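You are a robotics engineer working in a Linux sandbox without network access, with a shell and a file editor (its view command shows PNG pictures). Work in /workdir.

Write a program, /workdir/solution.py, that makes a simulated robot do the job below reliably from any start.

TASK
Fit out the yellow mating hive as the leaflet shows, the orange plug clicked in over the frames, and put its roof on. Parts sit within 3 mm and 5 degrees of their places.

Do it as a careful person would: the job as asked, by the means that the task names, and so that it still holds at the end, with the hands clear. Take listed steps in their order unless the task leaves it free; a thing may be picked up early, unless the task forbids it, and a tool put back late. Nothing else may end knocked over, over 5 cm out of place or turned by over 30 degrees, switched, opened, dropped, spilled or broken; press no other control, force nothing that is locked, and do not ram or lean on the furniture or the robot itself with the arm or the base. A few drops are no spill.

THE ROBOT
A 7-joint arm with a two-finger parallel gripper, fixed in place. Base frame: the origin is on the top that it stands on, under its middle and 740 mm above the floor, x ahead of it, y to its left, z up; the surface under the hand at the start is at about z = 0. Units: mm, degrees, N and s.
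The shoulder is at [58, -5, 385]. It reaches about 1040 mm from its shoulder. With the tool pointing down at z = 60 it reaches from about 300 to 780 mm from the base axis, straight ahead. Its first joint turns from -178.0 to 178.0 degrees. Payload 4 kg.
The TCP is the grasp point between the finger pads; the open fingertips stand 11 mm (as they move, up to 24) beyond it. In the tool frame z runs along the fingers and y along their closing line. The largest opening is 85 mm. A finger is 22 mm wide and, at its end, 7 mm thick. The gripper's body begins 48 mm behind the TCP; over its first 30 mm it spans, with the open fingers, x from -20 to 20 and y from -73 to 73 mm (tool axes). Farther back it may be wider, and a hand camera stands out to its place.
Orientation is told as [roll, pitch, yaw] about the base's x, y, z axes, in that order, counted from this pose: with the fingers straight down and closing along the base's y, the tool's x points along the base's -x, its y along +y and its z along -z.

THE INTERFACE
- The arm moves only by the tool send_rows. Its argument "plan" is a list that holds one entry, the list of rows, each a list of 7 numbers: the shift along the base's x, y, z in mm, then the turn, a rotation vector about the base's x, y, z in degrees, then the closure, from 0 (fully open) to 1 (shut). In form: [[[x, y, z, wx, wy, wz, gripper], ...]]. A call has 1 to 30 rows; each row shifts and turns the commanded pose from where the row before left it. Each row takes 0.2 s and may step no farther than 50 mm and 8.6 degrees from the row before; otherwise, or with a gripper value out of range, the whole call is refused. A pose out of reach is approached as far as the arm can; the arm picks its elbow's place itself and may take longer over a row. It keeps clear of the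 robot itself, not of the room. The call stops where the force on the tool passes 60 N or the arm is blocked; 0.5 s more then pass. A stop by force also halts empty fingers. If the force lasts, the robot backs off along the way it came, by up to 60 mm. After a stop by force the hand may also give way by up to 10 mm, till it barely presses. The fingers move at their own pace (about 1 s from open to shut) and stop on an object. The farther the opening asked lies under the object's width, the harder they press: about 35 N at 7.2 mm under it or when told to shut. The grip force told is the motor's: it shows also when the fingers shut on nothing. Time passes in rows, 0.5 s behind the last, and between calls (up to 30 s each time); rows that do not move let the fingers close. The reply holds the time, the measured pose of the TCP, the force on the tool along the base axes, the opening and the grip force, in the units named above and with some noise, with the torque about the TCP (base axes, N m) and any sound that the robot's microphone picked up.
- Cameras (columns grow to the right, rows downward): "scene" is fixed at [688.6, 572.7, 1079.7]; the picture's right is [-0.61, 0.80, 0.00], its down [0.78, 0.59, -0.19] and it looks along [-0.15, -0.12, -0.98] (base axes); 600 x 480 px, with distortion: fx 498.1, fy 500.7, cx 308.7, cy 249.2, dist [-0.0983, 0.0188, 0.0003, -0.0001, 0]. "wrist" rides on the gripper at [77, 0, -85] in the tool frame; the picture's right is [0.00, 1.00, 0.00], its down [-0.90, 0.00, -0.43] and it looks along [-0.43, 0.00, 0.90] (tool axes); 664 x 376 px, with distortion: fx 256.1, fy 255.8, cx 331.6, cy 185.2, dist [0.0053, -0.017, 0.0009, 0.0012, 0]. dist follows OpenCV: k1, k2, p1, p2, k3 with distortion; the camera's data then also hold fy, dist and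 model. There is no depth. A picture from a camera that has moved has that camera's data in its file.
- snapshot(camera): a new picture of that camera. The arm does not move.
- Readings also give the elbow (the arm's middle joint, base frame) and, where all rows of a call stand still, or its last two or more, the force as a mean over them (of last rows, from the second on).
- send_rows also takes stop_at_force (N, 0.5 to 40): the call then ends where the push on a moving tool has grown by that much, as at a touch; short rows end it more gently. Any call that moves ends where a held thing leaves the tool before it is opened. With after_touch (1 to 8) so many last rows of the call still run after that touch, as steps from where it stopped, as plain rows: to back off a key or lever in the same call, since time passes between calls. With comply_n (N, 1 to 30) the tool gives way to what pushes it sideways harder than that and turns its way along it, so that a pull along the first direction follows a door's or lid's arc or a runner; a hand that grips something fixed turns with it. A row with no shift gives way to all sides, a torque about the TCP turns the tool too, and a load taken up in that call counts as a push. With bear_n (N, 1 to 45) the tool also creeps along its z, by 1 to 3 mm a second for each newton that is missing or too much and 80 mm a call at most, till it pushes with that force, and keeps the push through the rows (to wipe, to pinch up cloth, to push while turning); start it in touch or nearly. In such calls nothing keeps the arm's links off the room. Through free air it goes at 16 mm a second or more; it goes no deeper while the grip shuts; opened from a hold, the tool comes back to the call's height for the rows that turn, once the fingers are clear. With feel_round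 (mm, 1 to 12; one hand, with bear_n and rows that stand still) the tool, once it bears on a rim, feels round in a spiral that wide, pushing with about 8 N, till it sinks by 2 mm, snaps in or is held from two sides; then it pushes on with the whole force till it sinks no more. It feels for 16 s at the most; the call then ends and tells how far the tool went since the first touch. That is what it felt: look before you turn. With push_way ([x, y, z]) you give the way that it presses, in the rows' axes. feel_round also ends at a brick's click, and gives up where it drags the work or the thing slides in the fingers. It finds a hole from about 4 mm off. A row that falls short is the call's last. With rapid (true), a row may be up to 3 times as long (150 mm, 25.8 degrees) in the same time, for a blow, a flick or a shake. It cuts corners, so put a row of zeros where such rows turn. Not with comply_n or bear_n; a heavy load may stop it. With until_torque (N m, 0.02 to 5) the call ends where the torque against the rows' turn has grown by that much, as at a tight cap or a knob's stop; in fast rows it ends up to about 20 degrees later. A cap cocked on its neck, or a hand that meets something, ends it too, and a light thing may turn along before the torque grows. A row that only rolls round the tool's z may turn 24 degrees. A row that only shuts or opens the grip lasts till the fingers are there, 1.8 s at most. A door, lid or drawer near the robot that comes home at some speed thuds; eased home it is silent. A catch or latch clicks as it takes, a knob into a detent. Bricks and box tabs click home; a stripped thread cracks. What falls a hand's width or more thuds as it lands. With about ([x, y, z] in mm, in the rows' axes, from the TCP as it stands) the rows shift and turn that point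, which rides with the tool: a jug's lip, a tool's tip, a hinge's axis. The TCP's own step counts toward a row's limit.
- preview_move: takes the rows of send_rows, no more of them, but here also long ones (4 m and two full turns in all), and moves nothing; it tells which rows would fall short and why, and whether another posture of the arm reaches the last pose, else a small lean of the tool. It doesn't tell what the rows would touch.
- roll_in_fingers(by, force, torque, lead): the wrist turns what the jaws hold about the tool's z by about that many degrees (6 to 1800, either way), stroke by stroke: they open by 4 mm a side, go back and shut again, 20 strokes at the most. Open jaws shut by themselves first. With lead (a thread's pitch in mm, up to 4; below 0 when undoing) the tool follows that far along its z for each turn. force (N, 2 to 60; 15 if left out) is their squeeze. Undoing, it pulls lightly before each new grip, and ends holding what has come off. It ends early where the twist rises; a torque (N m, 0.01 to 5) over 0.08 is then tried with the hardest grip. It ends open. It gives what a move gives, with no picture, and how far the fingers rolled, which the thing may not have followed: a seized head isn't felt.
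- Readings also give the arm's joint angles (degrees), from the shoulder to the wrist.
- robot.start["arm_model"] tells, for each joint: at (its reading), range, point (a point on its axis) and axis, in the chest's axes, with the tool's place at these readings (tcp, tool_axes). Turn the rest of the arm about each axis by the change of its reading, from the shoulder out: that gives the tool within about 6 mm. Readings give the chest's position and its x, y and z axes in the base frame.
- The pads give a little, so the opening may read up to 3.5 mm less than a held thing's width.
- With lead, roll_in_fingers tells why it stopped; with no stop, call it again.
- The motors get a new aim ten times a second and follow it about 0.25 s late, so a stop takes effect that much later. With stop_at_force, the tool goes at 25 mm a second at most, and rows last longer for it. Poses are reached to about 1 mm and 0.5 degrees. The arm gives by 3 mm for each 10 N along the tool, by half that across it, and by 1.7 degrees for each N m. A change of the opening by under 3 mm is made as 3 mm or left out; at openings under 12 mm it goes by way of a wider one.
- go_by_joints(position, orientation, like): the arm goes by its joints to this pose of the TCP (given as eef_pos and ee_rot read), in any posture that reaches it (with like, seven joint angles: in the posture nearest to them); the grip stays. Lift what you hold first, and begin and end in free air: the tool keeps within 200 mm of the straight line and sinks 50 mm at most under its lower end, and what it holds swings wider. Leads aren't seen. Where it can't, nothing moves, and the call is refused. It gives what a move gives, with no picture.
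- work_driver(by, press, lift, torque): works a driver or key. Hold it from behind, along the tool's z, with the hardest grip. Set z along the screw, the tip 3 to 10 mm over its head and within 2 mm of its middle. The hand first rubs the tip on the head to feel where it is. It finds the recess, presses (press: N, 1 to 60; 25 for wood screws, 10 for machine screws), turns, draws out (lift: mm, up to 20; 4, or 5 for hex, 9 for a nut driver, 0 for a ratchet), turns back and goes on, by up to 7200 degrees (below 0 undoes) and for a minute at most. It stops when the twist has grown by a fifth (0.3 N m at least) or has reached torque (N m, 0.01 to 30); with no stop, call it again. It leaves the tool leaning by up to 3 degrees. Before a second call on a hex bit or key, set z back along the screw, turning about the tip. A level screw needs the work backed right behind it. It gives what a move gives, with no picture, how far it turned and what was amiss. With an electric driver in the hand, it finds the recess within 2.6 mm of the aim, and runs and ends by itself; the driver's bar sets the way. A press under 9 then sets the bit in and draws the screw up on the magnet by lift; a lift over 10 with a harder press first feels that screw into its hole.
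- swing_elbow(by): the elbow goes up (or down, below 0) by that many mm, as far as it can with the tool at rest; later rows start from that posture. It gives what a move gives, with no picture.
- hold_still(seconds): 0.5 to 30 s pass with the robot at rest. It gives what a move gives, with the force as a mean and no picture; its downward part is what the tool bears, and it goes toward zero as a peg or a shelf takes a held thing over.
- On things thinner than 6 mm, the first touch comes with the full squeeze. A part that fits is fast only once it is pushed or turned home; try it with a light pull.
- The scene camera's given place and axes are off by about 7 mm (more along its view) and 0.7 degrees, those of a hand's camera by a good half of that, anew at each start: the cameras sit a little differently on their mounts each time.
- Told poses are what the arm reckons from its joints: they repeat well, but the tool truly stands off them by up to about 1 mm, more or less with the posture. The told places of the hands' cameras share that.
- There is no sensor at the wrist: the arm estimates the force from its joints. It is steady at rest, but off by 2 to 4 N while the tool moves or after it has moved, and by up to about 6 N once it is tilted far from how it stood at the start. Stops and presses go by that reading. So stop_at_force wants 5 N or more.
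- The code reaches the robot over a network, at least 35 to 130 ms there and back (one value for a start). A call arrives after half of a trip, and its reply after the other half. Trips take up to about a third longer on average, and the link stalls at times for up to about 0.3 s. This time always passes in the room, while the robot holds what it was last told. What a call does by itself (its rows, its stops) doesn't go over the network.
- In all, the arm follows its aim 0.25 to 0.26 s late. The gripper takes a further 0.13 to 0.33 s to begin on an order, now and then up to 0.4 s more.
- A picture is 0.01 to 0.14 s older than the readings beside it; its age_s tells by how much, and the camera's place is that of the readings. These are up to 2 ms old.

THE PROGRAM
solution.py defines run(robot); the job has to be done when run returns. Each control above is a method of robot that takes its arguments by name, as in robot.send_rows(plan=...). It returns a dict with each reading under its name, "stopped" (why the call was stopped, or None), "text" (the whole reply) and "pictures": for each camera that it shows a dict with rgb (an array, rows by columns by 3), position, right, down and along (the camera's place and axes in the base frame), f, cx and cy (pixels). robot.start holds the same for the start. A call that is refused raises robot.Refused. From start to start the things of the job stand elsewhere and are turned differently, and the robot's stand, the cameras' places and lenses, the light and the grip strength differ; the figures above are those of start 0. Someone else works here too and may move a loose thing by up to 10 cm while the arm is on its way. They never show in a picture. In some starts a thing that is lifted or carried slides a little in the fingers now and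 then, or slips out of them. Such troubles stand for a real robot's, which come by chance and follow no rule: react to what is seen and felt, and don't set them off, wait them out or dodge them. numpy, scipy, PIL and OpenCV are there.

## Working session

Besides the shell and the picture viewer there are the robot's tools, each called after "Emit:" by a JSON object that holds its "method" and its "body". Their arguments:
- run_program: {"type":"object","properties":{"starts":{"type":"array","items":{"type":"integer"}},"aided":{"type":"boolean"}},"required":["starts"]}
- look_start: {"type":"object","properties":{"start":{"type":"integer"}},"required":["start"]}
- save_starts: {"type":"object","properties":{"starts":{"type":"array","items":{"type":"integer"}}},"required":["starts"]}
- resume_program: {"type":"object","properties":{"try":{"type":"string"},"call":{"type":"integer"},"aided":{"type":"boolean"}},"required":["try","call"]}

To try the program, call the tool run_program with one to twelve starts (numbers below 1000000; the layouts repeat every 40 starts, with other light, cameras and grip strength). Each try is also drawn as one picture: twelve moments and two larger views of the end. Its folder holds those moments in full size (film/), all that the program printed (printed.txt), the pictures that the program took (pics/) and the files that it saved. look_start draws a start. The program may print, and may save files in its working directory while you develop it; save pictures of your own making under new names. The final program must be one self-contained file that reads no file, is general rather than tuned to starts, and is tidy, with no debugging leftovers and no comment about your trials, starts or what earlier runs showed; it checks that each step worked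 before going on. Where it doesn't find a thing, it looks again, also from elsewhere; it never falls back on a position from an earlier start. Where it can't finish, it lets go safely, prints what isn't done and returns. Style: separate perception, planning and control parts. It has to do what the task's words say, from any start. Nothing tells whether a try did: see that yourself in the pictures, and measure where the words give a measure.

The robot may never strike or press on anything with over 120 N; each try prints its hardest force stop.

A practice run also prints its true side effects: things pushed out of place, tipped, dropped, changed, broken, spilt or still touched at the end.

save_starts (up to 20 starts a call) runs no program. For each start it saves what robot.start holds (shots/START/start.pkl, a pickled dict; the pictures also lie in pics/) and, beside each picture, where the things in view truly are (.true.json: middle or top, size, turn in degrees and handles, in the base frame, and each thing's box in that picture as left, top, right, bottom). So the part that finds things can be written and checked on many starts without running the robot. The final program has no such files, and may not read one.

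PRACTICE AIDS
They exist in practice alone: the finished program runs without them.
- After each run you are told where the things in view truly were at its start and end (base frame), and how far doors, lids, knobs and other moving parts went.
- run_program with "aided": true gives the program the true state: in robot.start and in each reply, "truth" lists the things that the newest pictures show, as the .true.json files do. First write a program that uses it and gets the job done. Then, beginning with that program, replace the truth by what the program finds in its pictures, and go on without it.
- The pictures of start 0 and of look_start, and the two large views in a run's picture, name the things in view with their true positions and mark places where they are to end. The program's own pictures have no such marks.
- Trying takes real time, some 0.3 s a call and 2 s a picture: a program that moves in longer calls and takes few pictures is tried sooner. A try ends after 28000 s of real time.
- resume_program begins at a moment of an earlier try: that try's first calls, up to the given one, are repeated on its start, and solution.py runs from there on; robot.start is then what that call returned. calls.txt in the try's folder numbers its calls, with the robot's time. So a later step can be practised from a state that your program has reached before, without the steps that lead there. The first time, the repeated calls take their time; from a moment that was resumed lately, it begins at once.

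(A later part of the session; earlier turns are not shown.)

```bash
cd /workdir/dev; cat p4_kit.py
```

```text
# How far a pose may be off, along and about the axes.
FLAT = (12, 12, 0.05, 0.02, 0.02, 8)
ON_TABLE = (12, 12, 0.6, 0.2, 0.2, 8)  # as the arm's own errors make it seem
IN_SLOT = (2, 3, 2, 2, 2, 2)
IN_RACK = (0.2, 3, 1, 0.5, 2, 1)
SEATED = (1.2, 1.2, 0.3, 0.3, 0.3, 1)
IN_HAND = (0.5, 0.7, 1.5, 0.4, 3, 0.4)
SLIPPED = (3, 0.7, 3, 0.5, 4, 0.5)
COCKED = (3, 1.5, 3, 4, 4, 2)
MISJUDGED = (8, 8, 6, 0.7, 0.7, 3)  # by a camera that is not calibrated
ADRIFT = (8, 8, 8, 8, 8, 8)
WORKSPACE = 1150

# A fitted pose, the share of its border that the pictures bear out, and how many points of that border show.
Fit = collections.namedtuple("Fit", "share count pose")
NO_FIT = Fit(0.0, 0, None)


def table_doubt(view):
    return ON_TABLE if view.tool is not None and view.camera.calibrated else FLAT


def best_of(fits):
    return max(fits, key=lambda found: found.share * found.count ** 0.25, default=NO_FIT)


def settle_on_table(view, shape, pose, others):
    unknown = Unknown(shape, pose, shift(*carry(pose, shape.centre)), table_doubt(view), others)
    fit([view], [unknown], (5, 4, 3, 2, 1.5))
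    share, count = agreement(view, shape, unknown.pose, others)
    framed = view.shows(view.project(carry(unknown.pose, shape.skin(20)))).mean()
    return Fit(share * min(1.0, 0.5 + framed), count, unknown.pose)


def spots(view, marks, radius, height, others, near):
    """Places on the table over which the picture shows a patch of these materials, the likeliest first."""
    centre, span = (np.zeros(2), WORKSPACE) if near is None else near
    cell = np.clip(radius / 12, 3, 8)
    steps = np.arange(-span - radius, span + radius, cell)
    x, y = np.meshgrid(centre[0] + steps, centre[1] + steps)
    points = np.stack([x, y, 0 * x + height], -1)
    uv, rays = view.project(points), points - view.pose[:3, 3]
    cover = np.max([lookup(view.likeness(mark), uv) for mark in marks], 0)
    cover *= view.shows(uv, 0) & (unit(rays) @ view.pose[:3, 2] > 0.45)
    marked = cover > 0.1
    cover[marked] *= np.isinf(view.cast(others, unit(rays[marked]))[0])
    core, wide = (cv2.GaussianBlur(cover, (0, 0), size * radius / cell) for size in (0.45, 1.0))
    patch = core - 0.9 * wide
    peak = (patch == cv2.dilate(patch, np.ones((7, 7)))) & (patch > 0.03) & (np.hypot(x - centre[0], y - centre[1]) < span)
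    return points[peak][np.argsort(-patch[peak])]


def bar_handles(width):
    """A hanging part is taken across its top bar, or by a lug when it lies flat."""
    return [Handle((0, 0, -5), "x", width, (0, -25, 25))] + [
        Handle((0, y, -5), "z", 10, (0, -6, 6), range(0, 360, 10)) for y in (-61, 61)]


def edge_handles(width, edge, side, foot):
    """A hanging part may also be taken across any of its edges, or by the lip of its top bar."""
    points = [(0, y, z) for y in (-side, side) for z in (-35, -60, foot)] + [(0, 0, foot)]
    return [Handle(point, "x", edge, tilts=ALL_ROUND) for point in points] + [
        Handle((0, y, -5), "x", width, tilts=ALL_ROUND) for y in (-61, -45, 45, 61)] + [
        Handle((x, y, -5), "z", 10, tilts=(0, 180)) for x in (-4.3, 4.3) for y in (-36, -18, 0, 18, 36)]


class Kit:
    """Where the things are, as far as the pictures have shown."""

    def __init__(self):
        self.bench = None
        self.hand = Thing("hand", finger_shape(85))
        self.leaflet = Thing("leaflet", LEAFLET, [PAPER], [LEAFLET_LEAN])
        self.hive = Thing("hive", HIVE, [YELLOW, LINER], handles=[
            Handle((0, y, RIM - 2.5), "y", 5, (-90, -45, 0, 45, 90), (0,)) for y in (-71.5, 71.5)] + [
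            Handle((x, 0, RIM - 2.5), "x", 4.6, (-40, 0, 40), (0,)) for x in (-118.7, 118.7)])
        self.rack = Thing("rack", RACK, [PINE, COMB, BROWN])
        self.rest = Thing("plug rest", REST, [BROWN], period=0)
        self.gate = Thing("gate", GATE, [RED], [turn(x=75.56), turn(x=-90)], handles=[
            Handle((0, -1.5, 76), "x", 50, tilts=range(-60, 61, 5)),
            Handle((0, -1.5, 55), "x", 50, tilts=range(-110, 111, 10)),
            Handle((0, -1.5, 15), "x", 50, tilts=range(40, 321, 10)),
            Handle((0, -12, 72), "x", 26, tilts=range(-90, 91, 10)),
            Handle((0, -1.5, 40), "z", 80, tilts=range(0, 360, 20))])
        self.feeder = Thing("feeder", FEEDER, [BLUE], [turn(), turn(y=90), turn(x=90)], 180, [
            Handle((0, 0, 83), "y", 12), Handle((0, 0, 70), "x", 50, (-35, 35), range(-110, 111, 10))], [
            Handle((0, y, z), "x", 50, tilts=ALL_ROUND) for y in (-44, 0, 44) for z in (12, 45, 78)] + [
            Handle((x, y, 84), "x", 3, tilts=range(-30, 31, 15)) for x in (-23.5, 23.5) for y in (-30, 30)] + [
            Handle((0, y, 84), "y", 3, tilts=range(-15, 16, 15)) for y in (-54.5, 54.5)])
        self.excluder = Thing("excluder", EXCLUDER, [WHITE], [turn(y=88.64), turn(x=83.25)], 180,
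                              bar_handles(8), edge_handles(8, 4, 53.5, -91))
        self.frames = [Thing(f"frame {number}", FRAME, [PINE, COMB], [turn(y=88.5), turn(x=80.3), turn()], 180,
                             bar_handles(14), edge_handles(14, 10, 51, -83)) for number in (1, 2, 3, 4)]
        twists = (0, -12, 12, -24, 24)
        self.board = Thing("crown board", BOARD, [PLY], handles=[
            Handle((0, 0, 17), "x", 12, (0, -22, 22), twists=twists), Handle((0, 0, 17), "y", 76)], spares=[
            Handle((x, y, 3), "z", 6, tilts=ALL_ROUND) for x in (-104, 0, 104) for y in (-57, 0, 57) if x or y])
        self.plug = Thing("plug", PLUG, [ORANGE], [turn(y=90), turn(y=62.6), turn(y=180)], 0, [
            Handle((0, 0, 9), "y", 27.5, tilts=range(-180, 180, 5))])
        self.roof = Thing("roof", ROOF, [BROWN], period=180, handles=[
            Handle((0, 0, 53), "y", 18, (0, -18, 18, -34, 34), twists=twists)])
        self.parts = self.frames + [self.excluder, self.gate, self.feeder, self.board, self.plug, self.roof]
        for thing, place in zip(self.parts, RACK_FRAMES + [RACK_EXCLUDER]):
            thing.carrier, thing.local, thing.seat = self.rack, place, place
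        self.things = [self.hive, self.feeder, self.board, self.rack, self.roof, self.leaflet, self.gate, self.plug,
                       self.rest, self.excluder] + self.frames

    def bodies(self, *without):
        """Shape and pose of all known things but these and what they carry."""
        return [(thing.shape, thing.pose) for thing in self.things
                if thing.known and not any(thing is other or thing.rides(other) for other in without)]

    def obstacles(self, *without):
        """The bodies, the robot's stand, and the wall, which runs behind the robot and the leaflet."""
        fixed = [(STAND, np.eye(4)), (POLE, np.eye(4))]
        if self.leaflet.known:
            top = carry(self.leaflet.pose, (0, 0, 307))
            mirrored = np.cross(top, self.hive.centre)[2] < 0
            fixed.append((WALL, turn(z=heading(top)) @ (shift(z=1500) @ turn(x=180) if mirrored else turn())))
        return self.bodies(*without) + fixed

    def loose(self):
        return [thing for thing in self.things if thing.carrier is None]

    def mark_bench(self):
        """Note the stretch of the bench that the things stand on: it is sure to bear a part."""
        feet = np.vstack([carry(pose, shape.skin(20)) for shape, pose in self.bodies()] + [[(60, 0, 0)]])
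        self.bench = cv2.convexHull(feet[feet[:, 2] < 12, :2].astype(np.float32))

    def inland(self, site):
        """How far a place lies inside that stretch."""
        return cv2.pointPolygonTest(self.bench, (float(site[0]), float(site[1])), True)

    def over_hive(self, thing):
        """Whether a thing lies in the hive or on it."""
        if not thing.known:
            return False
        points = carry(inverse(self.hive.pose) @ thing.pose, thing.shape.skin(12))
        return bool(np.all(np.abs(points[:, :2]) < (116, 69), axis=1).any())

    def laden(self, thing):
        """The shape of a thing together with what it carries."""
        load = [box for other in self.things if other.carrier is thing for box in other.shape.boxes_at(other.local)]
        return Shape(thing.shape.boxes + load, thing.shape.rods) if load else thing.shape

    def plausible(self, thing, pose):
        """Whether a thing can rest in this pose: borne under its middle, and not deep inside anything."""
        points = carry(pose, thing.shape.skin(5))
        gaps = np.min([points[:, 2]] + [shape.distance(carry(inverse(other), points))
                                        for shape, other in self.obstacles(thing)], 0)
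        contacts = points[gaps < 3.5, :2].astype(np.float32)
        middle = carry(pose, thing.shape.centre)[:2].tolist()
        return gaps.min() > -3 and len(contacts) > 0 and cv2.pointPolygonTest(cv2.convexHull(contacts), middle, True) > -9

    # ---- fitting near a given pose

    def unknown(self, thing, sigma, pose):
        pivot = shift(*carry(pose, thing.shape.centre))
        if thing.carrier is self.hand:
            pivot = self.hand.pose @ shift(z=15) @ turn(y=heading(self.hand.pose[2, [2, 0]]))
        elif thing.carrier is self.rack:
            pivot = pose @ shift(z=8 - thing.seat[2, 3])
        elif thing.carrier is not None:
            pivot[:3, :3] = thing.carrier.pose[:3, :3]
        others = [(other.shape, other.pose) for other in self.things if other.known and other is not thing]
        if self.excluder.rides(self.hive) and (thing is self.hive or thing.rides(self.hive)):
            others.append((SHADOW, self.hive.pose))
        return Unknown(thing.shape, pose, pivot, sigma, others)

    def refit(self, views, thing, sigma, pose):
        fits = []
        for reaches in ((4, 3, 2, 1.5) if views[0].tool is None else (6, 4, 3, 2, 1.5), (2, 1.5, 1.5)):
            unknown = self.unknown(thing, sigma, pose)
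            fit(views, [unknown], reaches)
            shares, counts = np.array([agreement(view, thing.shape, unknown.pose, unknown.others + view.robot)
                                       for view in views]).T
            fits.append(Fit(shares @ counts / max(counts.sum(), 1), counts.sum(), unknown.pose))
            if fits[0].share > 0.7:
                break
        return max(fits, key=lambda found: found.share)

    def remeasure(self, views, thing):
        """The fit of a part that does not lie on the table; it is taken to be in its seat if that looks as good."""
        if thing.carrier is self.rack:
            slot, foot = self.rack.pose @ thing.seat, (0, 0, 8 - thing.seat[2, 3])
            leaning = [self.refit(views, thing, IN_RACK, slot @ turned_about(np.eye(4), foot, y=lean))
                       for lean in (0, -6, 6, -12, 12)]
            return max(leaning, key=lambda found: found.share + 0.15 * (found is leaning[0]))
        found = self.refit(views, thing, IN_SLOT, thing.pose)
        if thing.seat is None:
            return found
        seated = self.refit(views, thing, SEATED, thing.carrier.pose @ thing.seat)
        return found if seated.share < 0.75 and found.share > max(seated.share + 0.07, 0.6) else seated

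    def sight_hive(self, view):
        """The fit of the hive in the picture of a camera that is not calibrated yet."""
        hive, others = self.hive, self.bodies(self.hive) + view.robot
        poses = [raised(hive.pose, height) @ turn(z=yaw) for height in (-10, -5, 0, 5, 10) for yaw in (-2, 0, 2)]
        guesses = search(view, HIVE, poses, others, 28, 2.0)
        found = best_of(self.refit([view], hive, MISJUDGED, guess) for _, guess in guesses[:3])
        if found.share < 0.7:
            moved = self.find(view, hive, (hive.centre[:2], 150), hive.pose)
            found = best_of([found, self.refit([view], hive, MISJUDGED, moved.pose)]) if moved.share else found
        return found

    def landing_board(self, view, pose):
        """How much speaks for the landing board of a hive in this pose, or against it."""
        points = carry(pose, HIVE.skin(4)[HIVE.skin(4)[:, 1] < -76])
        rays, uv = points - view.pose[:3, 3], view.project(points)
        depth = view.cast([(HIVE, pose)] + self.bodies(self.hive) + view.robot, unit(rays))[0]
        seen = view.shows(uv) & (depth > np.linalg.norm(rays, axis=1) - 1)
        return (lookup(view.likeness(LINER), uv[None])[0] - 0.3)[seen].sum()

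    def calibrate(self, views, sightings):
        """Fit the cameras' errors to pictures in which the hive seems to stand so; whether they all agree then."""
        ahead, reverse = (sum(self.landing_board(view, pose @ turn(z=yaw)) for view, pose in zip(views, sightings))
                          for yaw in (0, 180))
        sightings = [pose @ turn(z=180 * (reverse > ahead)) for pose in sightings]
        unknown = self.unknown(self.hive, FLAT, upright(sightings[-1]))
        reconcile(views, sightings, unknown)
        fit(views, [unknown], (3, 2, 1.5, 1.5), calibrate=True)
        for view in views:
            view.camera.calibrated = True
        for thing in self.loose():
            if thing.known:
                thing.pose = unknown.pose @ (turn() if thing is self.hive else inverse(sightings[0]) @ thing.pose)
        self.hive.sure = all(agreement(view, HIVE, unknown.pose, unknown.others + view.robot)[0] > 0.55 for view in views)
        return self.hive.sure

    def learn(self, view, but=()):
        Chart(view, self.bodies()).learn(but)

    def track(self, view, thing):
        """Bring a thing's pose up to date. True if seen, False if it has gone, None if the picture does not tell."""
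        level, close = thing.levelled(thing.pose) if thing.carrier is None else None, view.tool is not None
        if level is not None:
            found = self.refit([view], thing, table_doubt(view), level)
        else:
            found = self.remeasure([view], thing) if close else NO_FIT
        if found.count < 25:
            return None
        if found.share < 0.6 and level is not None:
            other = self.find(view, thing, (thing.centre[:2], 150), level)
            if other.share > max(found.share + 0.1, 0.55) and other.count > 0.6 * found.count:
                found = other
        if found.share < 0.45:
            thing.sure &= found.share > 0.3
            return None if found.share > 0.3 else False
        if close or not np.less(thing.offset(found.pose, thing.pose), (7, 15)).all():
            thing.pose, thing.sure = found.pose, close
        return True

    def gauge(self, view, part):
        """Measure how a part sits in the fingers, where it may have sunk or turned; whether it shows there."""
        tool, others = self.hand.pose, self.bodies(part) + view.robot
        down, pads = -unit(tool[2, :3] * (1, 0, 1)), (0, 0, 15)

        def trials(sigma, drops, turns):
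            poses = [tool @ raised(turned_about(part.local, pads, **angles), drop, down)
                     for drop in drops for angles in turns]
            guesses = search(view, part.shape, poses, others, 4, 2.0, tool[:3, [0, 2]].T)
            return [self.refit([view], part, sigma, guess) for _, guess in guesses[:8]]

        def merit(found):
            move = inverse(tool) @ found.pose @ inverse(part.local)
            slide = carry(move, pads) - pads
            oddness = np.linalg.norm(slide - 0.7 * max(slide @ down, 0) * down) + 0.3 * np.linalg.norm(rotvec(move))
            left_over = uncovered(view, part.shape, found.pose, RED) if part is self.gate else 0
            return found.share + 0.09 * (found is fits[0]) - oddness / 80 - 3 / (found.count + 1) - left_over / 1500

        fits = [self.refit([view], part, IN_HAND, part.pose)]
        fits += trials(SLIPPED, (0, 6, 12), [{"y": angle} for angle in range(-16, 17, 4)])
        if max(fits, key=merit).share < 0.78:
            fits += trials(SLIPPED, (0, 6, 12, 18, 24), [{"y": angle} for angle in range(-60, 61, 5)])
            fits += trials(COCKED, (0,), [{"x": angle} for angle in range(-20, 21, 4)])
        found = max(fits, key=merit)
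        self.debug = fits, np.array([uncovered(view, part.shape, f.pose, RED) for f in fits]), np.array([merit(f) for f in fits])
        if found.share >= 0.35:
            part.pose = found.pose
        return found.share >= 0.35

    # ---- searching

    def find(self, view, thing, near=None, like=None):
        """The best fit of a thing on the table, `near` (place, radius) or anywhere, turned `like` a pose or anyhow."""
        shape, others = self.laden(thing), self.bodies(thing) + view.robot
        marked = np.isin(shape.material, thing.marks)
        low, high = shape.low[marked].min(0), shape.high[marked].max(0)
        middle, radius = (low + high) / 2, np.linalg.norm(np.sort(high - low)[1:]) / 2
        step = np.clip(800 / shape.radius, 4, 20)
        turns = [turn(z=yaw) @ like for yaw in step * np.arange(-(50 // step), 50 // step + 1)] if like is not None else [
            turn(z=yaw) @ rest for rest in thing.rests
            for yaw in np.arange(0, max(thing.period, 1) if abs(rest[2, 2]) > 0.99 else 360, step)]
        turns, fits = [shift(*-carry(pose, middle)[:2]) @ pose for pose in turns], []
        for spot in spots(view, thing.marks, radius, carry(turns[0], middle)[2], others, near)[:8]:
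            gap, tried = np.clip(0.06 * shape.radius * view.scale(spot), 1.3, 2.5), []
            for _, pose in search(view, shape, shift(*spot[:2]) @ np.array(turns), others, 0.5 * radius + 5, gap):
                if len(tried) < 4 and all(thing.offset(pose, other)[1] > 25 for other in tried):
                    tried.append(pose)
                    fits.append(settle_on_table(view, shape, pose, others))
                    if 0.3 < fits[-1].share < 0.8:
                        fits += [settle_on_table(view, shape, slid, others)
                                 for _, slid in search(view, shape, [fits[-1].pose], others, 18, 1.3)]
            if best_of(fits).share > 0.65:
                break
        return best_of(fits)

    def spot(self, view, thing, near=None):
        """Search the table for a thing, by default all round the hive; whether it was found."""
        if near is None and self.hive.known and thing is not self.hive:
            near = self.hive.centre[:2], 520 if thing is self.leaflet else 700
        found = self.find(view, thing, near)
        seen = found.share > 0.5 and (self.bench is None or self.inland(found.pose[:2, 3]) > -150)
        if seen:
            thing.pose, thing.sure = found.pose, False
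        return seen

    def update(self, view):
        """Look for all things on the table in a picture of the whole bench."""
        for thing in self.loose():
            if self.track(view, thing) is False if thing.known else thing.last is None:
                thing.sure = False
                self.spot(view, thing)
        self.learn(view)

    def quest(self, views, thing, centre, span):
        odds, bodies = views[0].camera.odds(), self.bodies(thing)
        return Quest([Chart(view, bodies).weigh(odds) for view in views], thing.shape, bodies, centre, span)

    def seek(self, views, thing, centre):
        """The merit and the fit of the best pose, whatever it is, in which close pictures show a part near a place."""
        quest, tried, results = self.quest(views, thing, centre, 260), [], [(0.0, NO_FIT)]

        def examine(pose):
            found = self.refit(views, thing, ADRIFT, pose)
            colours = quest.rate(found.pose[None] @ shift(*thing.shape.centre))[0]
            if found.count > 60 and colours > 0 and self.plausible(thing, found.pose):
                results.append(((found.share + 0.5 * colours) * found.count ** 0.25, found))
                results.sort(key=lambda result: -result[0])

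        for pose in quest.best(thing.hints):
            if len(tried) < 12 and not any(np.less(thing.offset(pose, other), (12, 15)).all() for other in tried):
                tried.append(pose)
                examine(pose)
        for step in quest.random.normal(0, 3, (12, 6)):
            if 0.3 < results[0][1].share < 0.75:
                examine(nudged(results[0][1].pose @ shift(*thing.shape.centre), step) @ shift(*-thing.shape.centre))
        return results[0]

    def recover(self, views, centre):
        """Check the parts round a place against close pictures, and search these for all that are lost."""
        shaken = {}
        for thing in self.parts:
            if thing.known and thing.levelled(thing.pose) is None and np.linalg.norm(thing.centre[:2] - centre) < 260:
                found = self.remeasure(views, thing)
                if found.count > 60 and found.share < 0.6:
                    shaken[thing] = thing.carrier, thing.local, thing.seat, thing.sure
                elif found.count > 60:
                    thing.pose = found.pose
        for thing in shaken:
            thing.lose()
        while True:
            lost = [thing for thing in self.parts if not thing.known and thing.last is not None]
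            finds = {thing.shape: self.seek(views, thing, centre) for thing in lost}
            shape = max(finds, key=lambda shape: finds[shape][1].share, default=None)
            if shape is None or finds[shape][1].share < 0.58:
                break
            pose = finds[shape][1].pose
            thing = min((thing for thing in lost if thing.shape is shape), key=lambda thing: apart(thing.last, pose)[0])
            level = thing.levelled(pose)
            thing.pose, thing.sure = pose if level is None else level, True
        for thing, state in shaken.items():
            if not thing.known:
                found = self.refit(views, thing, IN_SLOT, thing.last)
                if found.count <= 60 or found.share > 0.4:
                    (thing.carrier, thing.local, thing.seat, thing.sure), thing.last = state, None
```

```bash
cd /workdir/dev; cat p5_planning.py
```

```text
# =============================================================================
# Planning: the arm's kinematics, clearances, routes and grips
# =============================================================================

class Kinematics:
    """The arm as a chain of turning joints, stored for the upright posture in which all joints read zero."""

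    def __init__(self, model, chest):
        self.low, self.high = np.array(model["range"], float).T
        self.points, self.axes = np.array(model["point"]) + chest, unit(np.array(model["axis"], float))
        self.tool = shift(*(np.array(model["tcp"]) + chest))
        self.tool[:3, :3] = Rotation.from_matrix(np.transpose(model["tool_axes"])).as_matrix()
        self.tool, self.points, self.axes = (a[0] for a in self.forward(-np.array([model["at"]])))
        self.shoulder = np.r_[self.points[0, :2], self.points[1, 2]]
        self.upper, self.fore, self.hand = np.diff([self.shoulder[2], self.points[3, 2], self.points[5, 2], self.tool[2, 3]])
        self.reach = self.upper + self.fore - 7

    def forward(self, postures):
        """Tool poses, and the points and axes of the joints, for an array of postures."""
        angle = np.radians(postures)[:, :, None, None]
        frame, points, axes = np.tile(np.eye(4), (len(postures), 1, 1)), [], []
        for i, (point, axis) in enumerate(zip(self.points, self.axes)):
            points.append(frame[:, :3, :3] @ point + frame[:, :3, 3])
            axes.append(frame[:, :3, :3] @ axis)
            cross = np.cross(np.eye(3), axis)
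            frame[:, :3, :3] = frame[:, :3, :3] @ (np.eye(3) + np.sin(angle[:, i]) * cross + (1 - np.cos(angle[:, i])) * cross @ cross)
            frame[:, :3, 3] = points[-1] - frame[:, :3, :3] @ point
        return frame @ self.tool, np.stack(points, 1), np.stack(axes, 1)

    def approach(self, postures, pose, rounds):
        """The postures after least joint motion towards a tool pose, and whether they got there."""
        for _ in range(rounds):
            tool, points, axes = self.forward(postures)
            jacobian = np.concatenate([np.cross(axes, tool[:, None, :3, 3] - points) / 300, axes], 2)
            twist = np.cross(tool[:, :3, :3], pose[:3, :3], axisa=1, axisb=0).sum(1) / 2
            error = np.hstack([(pose[:3, 3] - tool[:, :3, 3]) / 300, twist])[..., None]
            step = jacobian @ np.linalg.solve(jacobian.transpose(0, 2, 1) @ jacobian + 1e-4 * np.eye(6), error)
            postures = postures + np.degrees(step[..., 0])
        return postures, np.linalg.norm(error, axis=(1, 2)) < 0.01

    def wrist(self, pose):
        return pose[..., :3, 3] - self.hand * pose[..., :3, 2] - self.shoulder

    def slack(self, pose):
        """How far the wrist is inside the shell in which it works well."""
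        wrist = self.wrist(pose)
        span = np.linalg.norm(wrist, axis=-1)
        return np.min([self.reach - span, span - 260, np.linalg.norm(wrist[..., :2], axis=-1) - 150], 0)

    def postures(self, pose):
        """Postures with the elbow more or less up that reach a tool pose."""
        if self.slack(pose) < 0:
            return np.zeros((0, 7))
        wrist = self.wrist(pose)
        span, way = np.linalg.norm(wrist), unit(wrist)
        up, swing = unit(UP - way[2] * way), np.radians(np.arange(-60, 61, 15))[:, None]
        cosine = (self.upper ** 2 + span ** 2 - self.fore ** 2) / (2 * self.upper * span)
        upper = cosine * way + np.sqrt(1 - cosine ** 2) * (np.cos(swing) * up + np.sin(swing) * np.cross(way, up))
        fore = (wrist - self.upper * upper) / self.fore
        hinge = unit(np.cross(upper, fore))
        upper_axes, fore_axes = (np.stack([np.cross(hinge, link), hinge, link], 2) for link in (upper, fore))
        with warnings.catch_warnings():
            warnings.simplefilter("ignore")
            first = Rotation.from_matrix(upper_axes).as_euler("ZYZ", degrees=True) * (1, 1, -1)
            bend = fore_axes.transpose(0, 2, 1) @ pose[:3, :3] @ self.tool[:3, :3].T
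            last = Rotation.from_matrix(bend).as_euler("ZYZ", degrees=True) * (-1, 1, -1)
        elbow = np.degrees(np.arccos(np.sum(upper * fore, 1)))[:, None]
        postures = np.vstack([np.hstack([first, elbow, c]) for c in (last, last * (1, -1, 1) + (180, 0, 180))])
        postures, reached = self.approach(postures, pose, 4)
        postures = (postures + 180) % 360 - 180
        return postures[reached & (self.margin(postures) > 0)]

    def margin(self, postures):
        """Degrees to spare before a joint comes too near its limit."""
        return np.minimum(postures - self.low, self.high - postures).min(-1) - 5

    def follow(self, postures, poses):
        """How postures change along a path of tool poses, as (paths, sound); the arm moves its joints least."""
        paths, sound = [postures], np.ones(len(postures), bool)
        for pose in poses:
            postures, reached = self.approach(postures, pose, 3)
            allowed = np.minimum(self.margin(paths[0]) - 0.5, 0)
            sound &= reached & (self.margin(postures) > allowed) & (np.abs(postures - paths[-1]).max(1) < 25)
            paths.append(postures)
            if not sound.any():
                break
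        return np.stack(paths, 1), sound

    def strain(self, paths):
        """A cost for paths of postures that come near limits or swing the elbow far aside."""
        return (np.maximum(25 - self.margin(paths), 0) ** 2 / 150 + (paths[..., 2] / 60) ** 2).max(-1)

    def links(self, postures):
        """Points along the middle of the arm, from the upper arm to the hand."""
        tool, points, _ = self.forward(postures)
        knots = [(points[:, 1] + points[:, 3]) / 2, points[:, 3], points[:, 5], tool[:, :3, 3] - 190 * tool[:, :3, 2]]
        return np.vstack([a + (b - a) * part for a, b in zip(knots, knots[1:]) for part in np.linspace(0, 1, 7)])

    def bodies(self, posture):
        """The links as rods."""
        tool, points, _ = (a[0] for a in self.forward(np.array([posture])))
        knots, result = [points[1], points[3], points[5], tool[:3, 3] - 150 * tool[:3, 2]], []
        for a, b in zip(knots, knots[1:]):
            way = unit(b - a)
            pose = shift(*a) @ turn(*unit(np.cross(UP, way)) * np.degrees(np.arccos(way[2])))
            result.append((Shape(rods=[(0, 0, 52, -45, np.linalg.norm(b - a) + 20, ROBOT)]), pose))
        return result


def hand_clearance(tool, opening, bodies, enough=8.0):
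    """The clearance of the hand; the palm, which is known less well, needs 4 mm more than the fingers."""
    fingers = clearance(carry(tool, finger_shape(round(opening)).skin(4)), bodies, enough)
    if fingers < 0:
        return fingers
    return min(fingers, clearance(carry(tool, palm_shape(round(opening)).skin(12)), bodies, enough + 4) - 4)


class Router:
    """Finds ways for the hand, and for what it holds, among the things."""

    def __init__(self, kinematics, bodies, opening, load=None):
        self.arm, self.bodies = kinematics, bodies
        parts = [finger_shape(round(opening)).skin(12), palm_shape(round(opening)).skin(25)]
        self.points = np.vstack(parts + ([] if load is None else [carry(load[1], load[0].skin(15))]))

    def free(self, poses, enough=25.0):
        return min(clearance(carry(pose, self.points), self.bodies, enough) for pose in poses)

    def arm_room(self, path):
        """The clearance of the arm's links in these postures, beyond what they need."""
        return clearance(self.arm.links(path), [body for body in self.bodies if body[0] is not STAND], 70.0) - 62

    def aloft(self, pose, level):
        """The pose raised till hand and load are above a level, and drawn back within easy reach."""
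        lift = max(level - carry(pose, self.points)[:, 2].min(), 0)
        wrist = self.arm.wrist(raised(pose, lift))
        radius = np.hypot(*wrist[:2])
        limit = np.sqrt(max(min(self.arm.reach, np.linalg.norm(self.arm.wrist(pose)) + 25) ** 2 - wrist[2] ** 2, 9e4))
        return shift(*(wrist[:2] * (min(radius, limit) / radius - 1)), lift) @ pose

    def sweep(self, a, b, extra_turn):
        """Poses from a to b with the wrist circling the shoulder, and the hand turning about the vertical."""
        x, y, z, w = Rotation.from_matrix(b[:3, :3] @ a[:3, :3].T).as_quat()
        spin = (np.degrees(2 * np.arctan2(z, w)) + 180) % 360 - 180
        spin -= 360 * np.sign(spin) * extra_turn
        lean = rotvec(turn(z=-spin) @ b @ inverse(a))
        start, end = (np.array([np.hypot(*self.arm.wrist(pose)[:2]), heading(self.arm.wrist(pose)), pose[2, 3]]) for pose in (a, b))
        way = end - start
        angle = np.hypot(spin, np.linalg.norm(lean))
        count = int(max((np.hypot(way[0], way[2]) + 10 * abs(way[1]) + 3 * np.linalg.norm(lean)) / 42, angle / 7.5)) + 1
        poses = [a]
        for part in np.arange(1, count + 1) / count:
            radius, bearing, height = start + way * part
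            pose = turn(z=spin * part) @ turn(*lean * part) @ a
            pose[:3, 3] = self.arm.shoulder + carry(turn(z=bearing), (radius, 0, 0)) + self.arm.hand * pose[:3, 2]
            pose[2, 3] = height
            poses.append(pose)
        return through(poses, 47.0)

    def ways(self, start, end):
        """Free ways between two poses, the shortest first; each is a list of legs."""
        ends = [self.free([start]), self.free([end])]
        for level, extra_turn in itertools.product((0, 137, 175, 230, 310), (0, 1)):
            a, b = self.aloft(start, level), self.aloft(end, level)
            legs = [line(start, a), self.sweep(a, b, extra_turn), line(b, end)]
            if self.free(legs[1]) > (20 if apart(a, b)[0] > 100 else min(20, min(ends) - 2)) \
                    and all(self.free(leg) > min(15, room - 2) for leg, room in zip(legs[::2], ends)):
                yield legs

    def route(self, postures, start, end, onward=()):
        """The best (strain, legs, first posture) by which one of the postures gets to `end` and on from there."""
        options = []
        for legs in itertools.islice(self.ways(start, end), 6):
            poses = sum(legs, []) + through([end, *onward])
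            paths, sound = self.arm.follow(postures, poses)
            for path in sorted(paths[sound], key=self.arm.strain)[:3]:
                if self.arm_room(path) > min(self.arm_room(path[:1]) - 3, 0):
                    options.append((self.arm.strain(path) + len(poses) / 40, legs, path[0]))
                    break
            if options and options[-1][0] < 2.5:
                break
        return min(options, key=lambda option: option[0], default=None)

    def hub(self, pose):
        """A pose high over the bench, near the given one, at which the arm may change its posture."""
        pose = self.aloft(pose, 340)
        wrist = self.arm.wrist(pose)
        radius = np.hypot(*wrist[:2])
        return shift(*(wrist[:2] * (np.clip(radius, 330, 520) / radius - 1))) @ pose


class Grip:
    """A way to hold a thing: the tool's pose in the thing's frame, before and after the fingers close."""

    PAD = np.stack(np.meshgrid(np.arange(-10, 11, 2.0), [0.0], -np.arange(1, 36, 2.0)), -1).reshape(-1, 3)

    def __init__(self, shape, tip, width, twist):
        self.width, self.twist, self.tool = width, twist, tip @ shift(z=-fingertip(width))
        touching = np.ones(len(self.PAD), bool)
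        for side in (-1, 1):
            inner, outer = (carry(tip, self.PAD + (0, side * (width / 2 + offset), 0)) for offset in (-0.5, 1.0))
            touching &= (shape.distance(inner) < 0) & (shape.distance(outer) > 0)
        self.pinch = carry(tip, self.PAD[touching].mean(0) if touching.any() else np.zeros(3))
        self.cost = 7 / np.sqrt(touching.sum()) + abs(twist) / 8 if touching.sum() > 3 else np.inf
        self.before = turned_about(self.tool, self.pinch, z=twist)
        self.lever = shape.centre - self.pinch

    def poorness(self, *poses):
        """A cost for small pads and for the torque of the thing's weight about the closing line in these poses."""
        return self.cost + max(abs(np.cross(self.lever, pose[2, :3]) @ self.tool[:3, 1]) for pose in poses) / 15


@functools.lru_cache(None)
def grips_at(shape, handle):
    """All grips on a handle in which the hand touches the shape with its pads alone."""
    grips, aside = [], shift(z=1000)
    frame = shift(*handle.point) @ {"x": turn(z=90), "y": turn(), "z": turn(x=90)}[handle.closing] @ TOOL_DOWN
    for slide, tilt, side, bite in itertools.product(handle.slides, handle.tilts, (0, 180), (12, 8, 5, 2, -1, -4)):
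        tip = frame @ shift(x=slide) @ turn(y=tilt) @ turn(z=side) @ shift(z=bite)
        grip = Grip(shape, tip, handle.width, 0)
        if grip.cost < 4 and hand_clearance(aside @ grip.tool, grip.width + 4, [(shape, aside)], 2.0) > 1.2:
            grips += [Grip(shape, tip, handle.width, twist) if twist else grip for twist in handle.twists]
    return grips


def grips_of(shape, handles):
    return [grip for handle in handles for grip in grips_at(shape, handle)]


HOVER = 70.0
SLANTS = [carry(turn(z=yaw), (1, 0, 1)) for yaw in range(0, 360, 45)]

# A held thing is brought to `entry` mm over its place, and measured again `low` mm over it.
# `local` is the pose in the frame of the thing that takes it, if that is not the table.
Place = collections.namedtuple("Place", "pose entry low cost local", defaults=[30.0, 8.0, 0.0, None])
# The hand comes and goes with this opening along `way`, a vector that rises by 1.
Room = collections.namedtuple("Room", "cost opening way")
Plan = collections.namedtuple("Plan", "cost grip start place taking leaving onward")


class Planner:
    """Chooses how to take a thing so that it can be brought to one of several places."""

    def __init__(self, kinematics, kit):
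        self.arm, self.kit = kinematics, kit
        self.failures = []  # tool poses that have given trouble

    @staticmethod
    def lifts(thing, start, bodies):
        """The ways, as (cost, way), along which a thing can be lifted from where it is."""
        skin, own = carry(start, thing.shape.skin(6)), start[:3, 2] / max(start[2, 2], 0.1)
        ways = [(0.0, own)] * int(0.9 < start[2, 2] < 0.999) + [(0.0, UP)] + [(1.5, way) for way in SLANTS]
        enough = min(clearance(skin + UP, bodies, 1.0), 1.0) - 1.5
        free = [(cost, way) for cost, way in ways
                if all(clearance(skin + height * way, bodies, 1.0) > enough for height in (6, 15, 30, 50, HOVER))]
        return free or ways[:1]

    def room(self, tool, width, margins, bodies, own, ways=((0.0, UP),)):
        """The best room for the hand to come to a tool pose round the body `own`, or to leave it."""
        best, shut = Room(np.inf, None, UP), hand_clearance(tool, width, bodies)
        for margin in margins if shut >= 0.8 else ():
            opening = min(width + 2 * margin, 85)
            least = min(shut, hand_clearance(tool, opening, bodies))
            for cost, way in ways if least >= 0.8 else ():
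< truncated lines 266-276 >
...he room for picking a thing up; a twisted grip also needs room for the thing to turn."""
        for share in (0.5, 1.0) if grip.twist else ():
            turned = start @ turned_about(np.eye(4), grip.pinch, z=share * grip.twist)
            if clearance(carry(turned, thing.shape.skin(15)) + 4 * UP, bodies, 4.0) < 3:
                return Room(np.inf, None, UP)
        margins = (30, 20) if grip.twist else (9, 6, 4, 2.5)
        return self.room(start @ grip.before, grip.width, margins, bodies, (thing.shape, start), ways)

    def leaving(self, thing, place, grip, bodies):
        return self.room(place.pose @ grip.tool, grip.width, (6, 4, 2.5), bodies, (thing.shape, place.pose))

    def ease(self, tools, height):
        """A cost for how near the limits of reach a vertical stroke above each tool pose lies."""
        slack = np.minimum(self.arm.slack(tools), self.arm.slack(raised(tools, height)))
        cost = 6 / (np.abs(slack) + 6) + 0.8 * (1 + tools[..., 2, 2])
        return np.where((slack < 0) | (tools[..., 2, 2] > -0.3), np.inf, cost)

    def stroke(self, tool, top, router):
        """The postures in which the arm can go down to a tool pose, and up again."""
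        paths, sound = self.arm.follow(self.arm.postures(top), through([top, tool, top]))
        return np.array([path[0] for path in paths[sound] if router.arm_room(path) > 0]).reshape(-1, 7)

    def carrying(self, thing, grip, pick, way, place, bodies):
        """A cost for the arm's postures from the pick to the place, and the way if it needs no change of posture."""
        router = Router(self.arm, bodies, grip.width, (thing.shape, inverse(grip.tool)))
        put, hover = place.pose @ grip.tool, raised(pick, HOVER, way)
        postures = self.stroke(pick, hover, router)
        if not len(postures) or not len(self.stroke(put, raised(put, place.entry), router)):
            return np.inf, []
        route = router.route(postures, hover, raised(put, place.entry), [put])
        return (2.5, []) if route is None else (min(route[0] / 4, 2.0), sum(route[1], []) + [put])

    def plan(self, thing, start, places, grips):
        """The best plan to bring a thing from a pose to one of the places with one of the grips, or None."""
        bodies = self.kit.obstacles(thing)
        costs = np.array([self.ease(place.pose @ np.array([grip.tool for grip in grips]), place.entry) + place.cost
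                          for place in places])
        costs += self.ease(start @ np.array([grip.before for grip in grips]), HOVER)
        costs += [grip.poorness(start, places[0].pose) for grip in grips]
        ways, rooms, plans = self.lifts(thing, start, bodies), {}, []
        for index, number in zip(*np.unravel_index(np.argsort(costs, axis=None), costs.shape)):
            cost, grip, place = costs[index, number], grips[number], places[index]
            best = min((plan.cost for plan in plans), default=np.inf)
            if cost + 1.0 >= best or len(plans) > 12:
                break
            taking = rooms[number] = rooms.get(number) or self.taking(thing, start, grip, bodies, ways)
            if cost + taking.cost < best:
                leaving = self.leaving(thing, place, grip, bodies)
                cost += taking.cost + leaving.cost
                if cost < best:
                    strain, onward = self.carrying(thing, grip, start @ grip.before, taking.way, place, bodies)
                    if strain < np.inf:
                        plans.append(Plan(cost + strain, grip, start, place, taking, leaving, onward))
        return min(plans, key=lambda plan: plan.cost, default=None)

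    @staticmethod
    def spread(grips, pose, rate):
        """For each turn of the hand the best grip that `rate` finds usable, with its cost."""
        found = {}
        for grip in sorted(grips, key=lambda grip: grip.poorness(pose)):
            kind = tuple(np.round(grip.before[:3, :3], 2).flat)
            if kind not in found:
                cost = grip.cost + rate(grip)
                found.update({kind: (grip, cost)} if cost < np.inf else {})
        return [grip for grip, _ in found.values()], np.array([cost for _, cost in found.values()])

    def takers(self, thing, handles):
        """A spread of the grips with which a thing can be picked up, and their costs."""
        start, bodies, grips = thing.pose, self.kit.obstacles(thing), grips_of(thing.shape, handles)
        ways = self.lifts(thing, start, bodies)

        def rate(grip):
            cost = self.ease(start @ grip.before, HOVER)
            return cost + self.taking(thing, start, grip, bodies, ways).cost if cost < np.inf else cost
        return self.spread(grips, start, rate)

    def givers(self, thing, places, grips):
        """A spread of the grips with which a thing can be put in one of the places, and their costs."""
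        bodies = self.kit.obstacles(thing)

        def rate(grip):
            eases = [self.ease(place.pose @ grip.tool, place.entry) + place.cost for place in places]
            costs = (eases[i] + self.leaving(thing, places[i], grip, bodies).cost
                     for i in np.argsort(eases)[:5] if eases[i] < np.inf)
            return next((cost for cost in costs if cost < np.inf), np.inf)
        return self.spread([grip for grip in grips if not grip.twist], places[0].pose, rate)

    def lodgings(self, thing, start, rests, hands, gap):
        """Poses on the table, `gap` clear of all else, at which a grip of each of the hands is in easy reach."""
        centre, steps = thing.shape.centre, np.arange(-1000, 1001, 40)
        bodies, skin, margin = self.kit.obstacles(thing), thing.shape.skin(20), 0.5 * thing.shape.radius
        sites = [site for site in carry(start, centre)[:2] + np.array(list(itertools.product(steps, steps)))
                 if self.kit.inland(site) > margin + 10
                 and clearance(np.array([[*site, 5], [*site, 50]]), bodies, margin, table=False) >= margin]
        turns = [turn(z=yaw) @ shift(*-carry(rest, centre)[:2]) @ rest @ twin
                 for rest in rests for twin in thing.twins for yaw in range(0, 360, 20)]
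        poses = (np.array([shift(*site) for site in sites]).reshape(-1, 1, 4, 4) @ np.array(turns)).reshape(-1, 4, 4)
        costs = np.linalg.norm((poses - start)[:, :3] @ np.r_[centre, 1], axis=1) / 500
        costs += np.linalg.norm(rotvec(poses @ inverse(start)), axis=1) / 300
        for grips, cost in hands:
            eases = np.array([self.ease(poses @ grip.tool, HOVER) for grip in grips]) + cost[:, None]
            costs += np.minimum(np.sort(eases, axis=0)[:3], eases.min(0) + 3).mean(0)
        tried = []
        for pose in poses[np.argsort(costs)[:np.isfinite(costs).sum()]]:
            if clearance(carry(pose, skin), bodies, gap, table=False) >= gap \
                    and not any(within(pose, other, 50, 30) for other in tried):
                tried.append(pose)
                yield pose

    def stage(self, thing, places, givers, takers):
        """A plan that lays a thing down on the table where one of the givers can take it to a place, or None."""
        plans = []
        for pose in itertools.islice(self.lodgings(thing, thing.pose, thing.rests, [takers, givers], 20), 150):
            second = self.plan(thing, pose, places, givers[0])
            first = second and self.plan(thing, thing.pose, [Place(pose)], takers[0])
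            if first:
                plans.append(first._replace(cost=first.cost + second.cost))
            if len(plans) >= 5:
                break
        return min(plans, key=lambda plan: plan.cost, default=None)

    def choose(self, fitting, handles):
        """A plan that takes a part to its seat, or else by one of the handles to the table, or None."""
        thing = fitting.thing
        places, grips = self.seats(fitting)
        plan = self.plan(thing, thing.pose, places, grips)
        if plan is None:
            givers, takers = self.givers(thing, places, grips), self.takers(thing, handles)
            plan = self.stage(thing, places, givers, takers) if givers[0] and takers[0] else None
        return plan

    @staticmethod
    def seats(fitting):
        """The places at which a part may be let go, and the grips in which the camera sees it go in."""
        places = [place._replace(pose=fitting.base.pose @ place.pose, local=place.pose) for place in fitting.places]
        return places, [grip for grip in grips_of(fitting.thing.shape, fitting.thing.handles)
                        if fitting.sight((grip.tool @ WRIST_MOUNT)[:3, 3])]

    def clear_away(self, thing):
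        """A plan that lays a thing down in the open, or else sets it down there as it is, or None."""
        start, takers = thing.pose, self.takers(thing, thing.handles + thing.spares)
        attitude = raised(start, -carry(start, thing.shape.skin(6))[:, 2].min())
        for rests, gap in itertools.product((thing.rests, [attitude]), (70, 45, 25)) if takers[0] else ():
            for pose in itertools.islice(self.lodgings(thing, start, rests, [takers], gap), 25):
                plan = not within(pose, start, 60, 40) and self.plan(thing, start, [Place(pose)], takers[0])
                if plan:
                    return plan
        return None

    def rake(self, thing, pose):
        """Tool poses between which the shut fingertips, bearing on a thing, draw it towards the open; or None."""
        bodies, skin, options = self.kit.obstacles(thing), carry(thing.pose, thing.shape.skin(8)) + 3 * UP, []
        floor = skin * (1, 1, 0) + 20 * UP
        for bearing in range(0, 360, 15):
            way = carry(turn(z=bearing), (1, 0, 0))
            for length in range(10, 161, 10):
                end = thing.centre + length * way
                if clearance(skin + length * way, bodies, 1.0) < 0.5 \
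                        or self.kit.inland(end) < min(self.kit.inland(thing.centre) + 0.2 * length, 40):
                    break
                if length >= 40:
                    options.append((length / 8 - clearance(floor + length * way, bodies, 70.0, False), length * way))
        for _, stroke in sorted(options, key=lambda option: option[0])[:12]:
            for lead in (20, 0, 35):
                above = thing.centre + lead * unit(stroke) + 200 * UP
                depth = thing.shape.cast(carry(inverse(thing.pose), above), -thing.pose[None, 2, :3])[0][0]
                for tool in self.pokes(above - depth * UP, pose, bodies)[:8] if depth < np.inf else ():
                    path = through([raised(tool, HOVER), tool, shift(*stroke) @ tool, shift(*stroke + HOVER * UP) @ tool], 15)
                    if all(hand_clearance(raised(step, 5), 0, bodies) > 3 and self.arm.slack(step) > 0 for step in path):
                        return tool, shift(*stroke) @ tool
        return None

    def drag(self, thing, goal):
        """A plan that slides a thing over the table to a pose, or None."""
        bodies, skin, plans = self.kit.obstacles(thing), thing.shape.skin(12), []
        gaps = [clearance(carry(pose, skin), bodies, 10.0, table=False) for pose in between(thing.pose, goal, 4)]
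        if min(gaps) < 6 or self.kit.inland(goal[:2, 3]) < 60:
            return None
        for grip in grips_of(thing.shape, thing.handles):
            pick, put = thing.pose @ grip.tool, goal @ grip.tool
            cost = self.ease(pick, HOVER) + self.ease(put, HOVER) + grip.cost + np.linalg.norm(grip.lever) / 100
            if cost < min((plan.cost for plan in plans), default=np.inf) and hand_clearance(put, 20, bodies) > 5:
                others = [body for body in self.kit.obstacles() if body[0] is not thing.shape]
                room = self.room(pick, grip.width, (5,), others, (thing.shape, thing.pose))
                plans.append(Plan(cost + room.cost, grip, thing.pose, Place(goal), room, room, [put]))
        return min((plan for plan in plans if plan.cost < np.inf), key=lambda plan: plan.cost, default=None)

    def shunt(self, fitting, home):
        """A plan that slides the hive to a pose near `home` in which a part can be fitted, or None."""
        hive, start, goals, options = self.kit.hive, self.kit.hive.pose, [], []
        seat = inverse(start) @ fitting.base.pose @ fitting.seat
        for distance, bearing, yaw in itertools.product((20, 38), range(0, 360, 45), (0, -12, 12, -23, 23)):
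            goal = shift(*carry(turn(z=bearing), (distance, 0, 0))) @ turned_about(home, carry(home, HIVE.centre), z=yaw)
            far = np.linalg.norm(((goal @ seat)[:3, 3] - self.arm.shoulder)[:2])
            goals.append((apart(goal, start) @ np.array([0.01, 0.02]) + max(far - 600, 0) / 25, goal))
        for cost, goal in sorted(goals, key=lambda option: option[0]):
            drag = self.drag(hive, goal)
            hive.pose = goal
            plan = drag and self.choose(fitting, fitting.thing.handles)
            hive.pose = start
            if plan:
                options.append(drag._replace(cost=cost + plan.cost))
            if len(options) >= 5:
                break
        return min(options, key=lambda plan: plan.cost, default=None)

    def vantages(self, target, distance, pose, earlier=()):
        """Tool poses from which the wrist camera sees a point anew; those near the given pose come first."""
        bodies, options, gaze = self.kit.obstacles(self.kit.hand), [], unit(np.array([-0.25, 0, 1]))
        for yaw, tilt in itertools.product(range(0, 360, 20), (-15, 0, 15, 30, 45)):
            tool = turn(z=yaw) @ turn(y=tilt) @ TOOL_DOWN
            sight = tool[:3, :3] @ gaze
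            tool[:3, 3] = target - distance * sight - tool[:3, :3] @ WRIST_MOUNT[:3, 3]
            if self.arm.slack(tool) > 5:
                beam = target - np.linspace(0.3, 1, 20)[:, None] * distance * sight
                cost = apart(tool, pose)[1] / 150 + 3 * (1 + sight[2]) + 20 / self.arm.slack(tool)
                cost += sum(2 * (apart(tool, other)[1] < 55) + 2 * (other[:3, :3] @ gaze @ sight > 0.92)
                            for other in earlier)
                options.append((cost + 2 * (clearance(beam, bodies, 25.0) < 20), tool))
        options.sort(key=lambda option: option[0])
        return [tool for _, tool in options if hand_clearance(tool, 85, bodies, 30.0) >= 25]

    def pokes(self, point, pose, bodies):
        """Tool poses in which the shut fingertips bear on a point from above; the easiest come first."""
        options = []
        for yaw, tilt in itertools.product(range(0, 360, 20), range(-40, 41, 10)):
            edge = shift(-11 * np.sign(tilt), 0, -fingertip(0))
            tool = shift(*point) @ turn(z=yaw) @ TOOL_DOWN @ turn(y=-tilt) @ edge
            cost = self.ease(tool, 40) + abs(tilt) / 20 + apart(tool, pose)[1] / 200
            if cost < np.inf and hand_clearance(raised(tool, 5), 0, bodies) > 3:
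                options.append((cost, tool))
        return [tool for _, tool in sorted(options, key=lambda option: option[0])]
```

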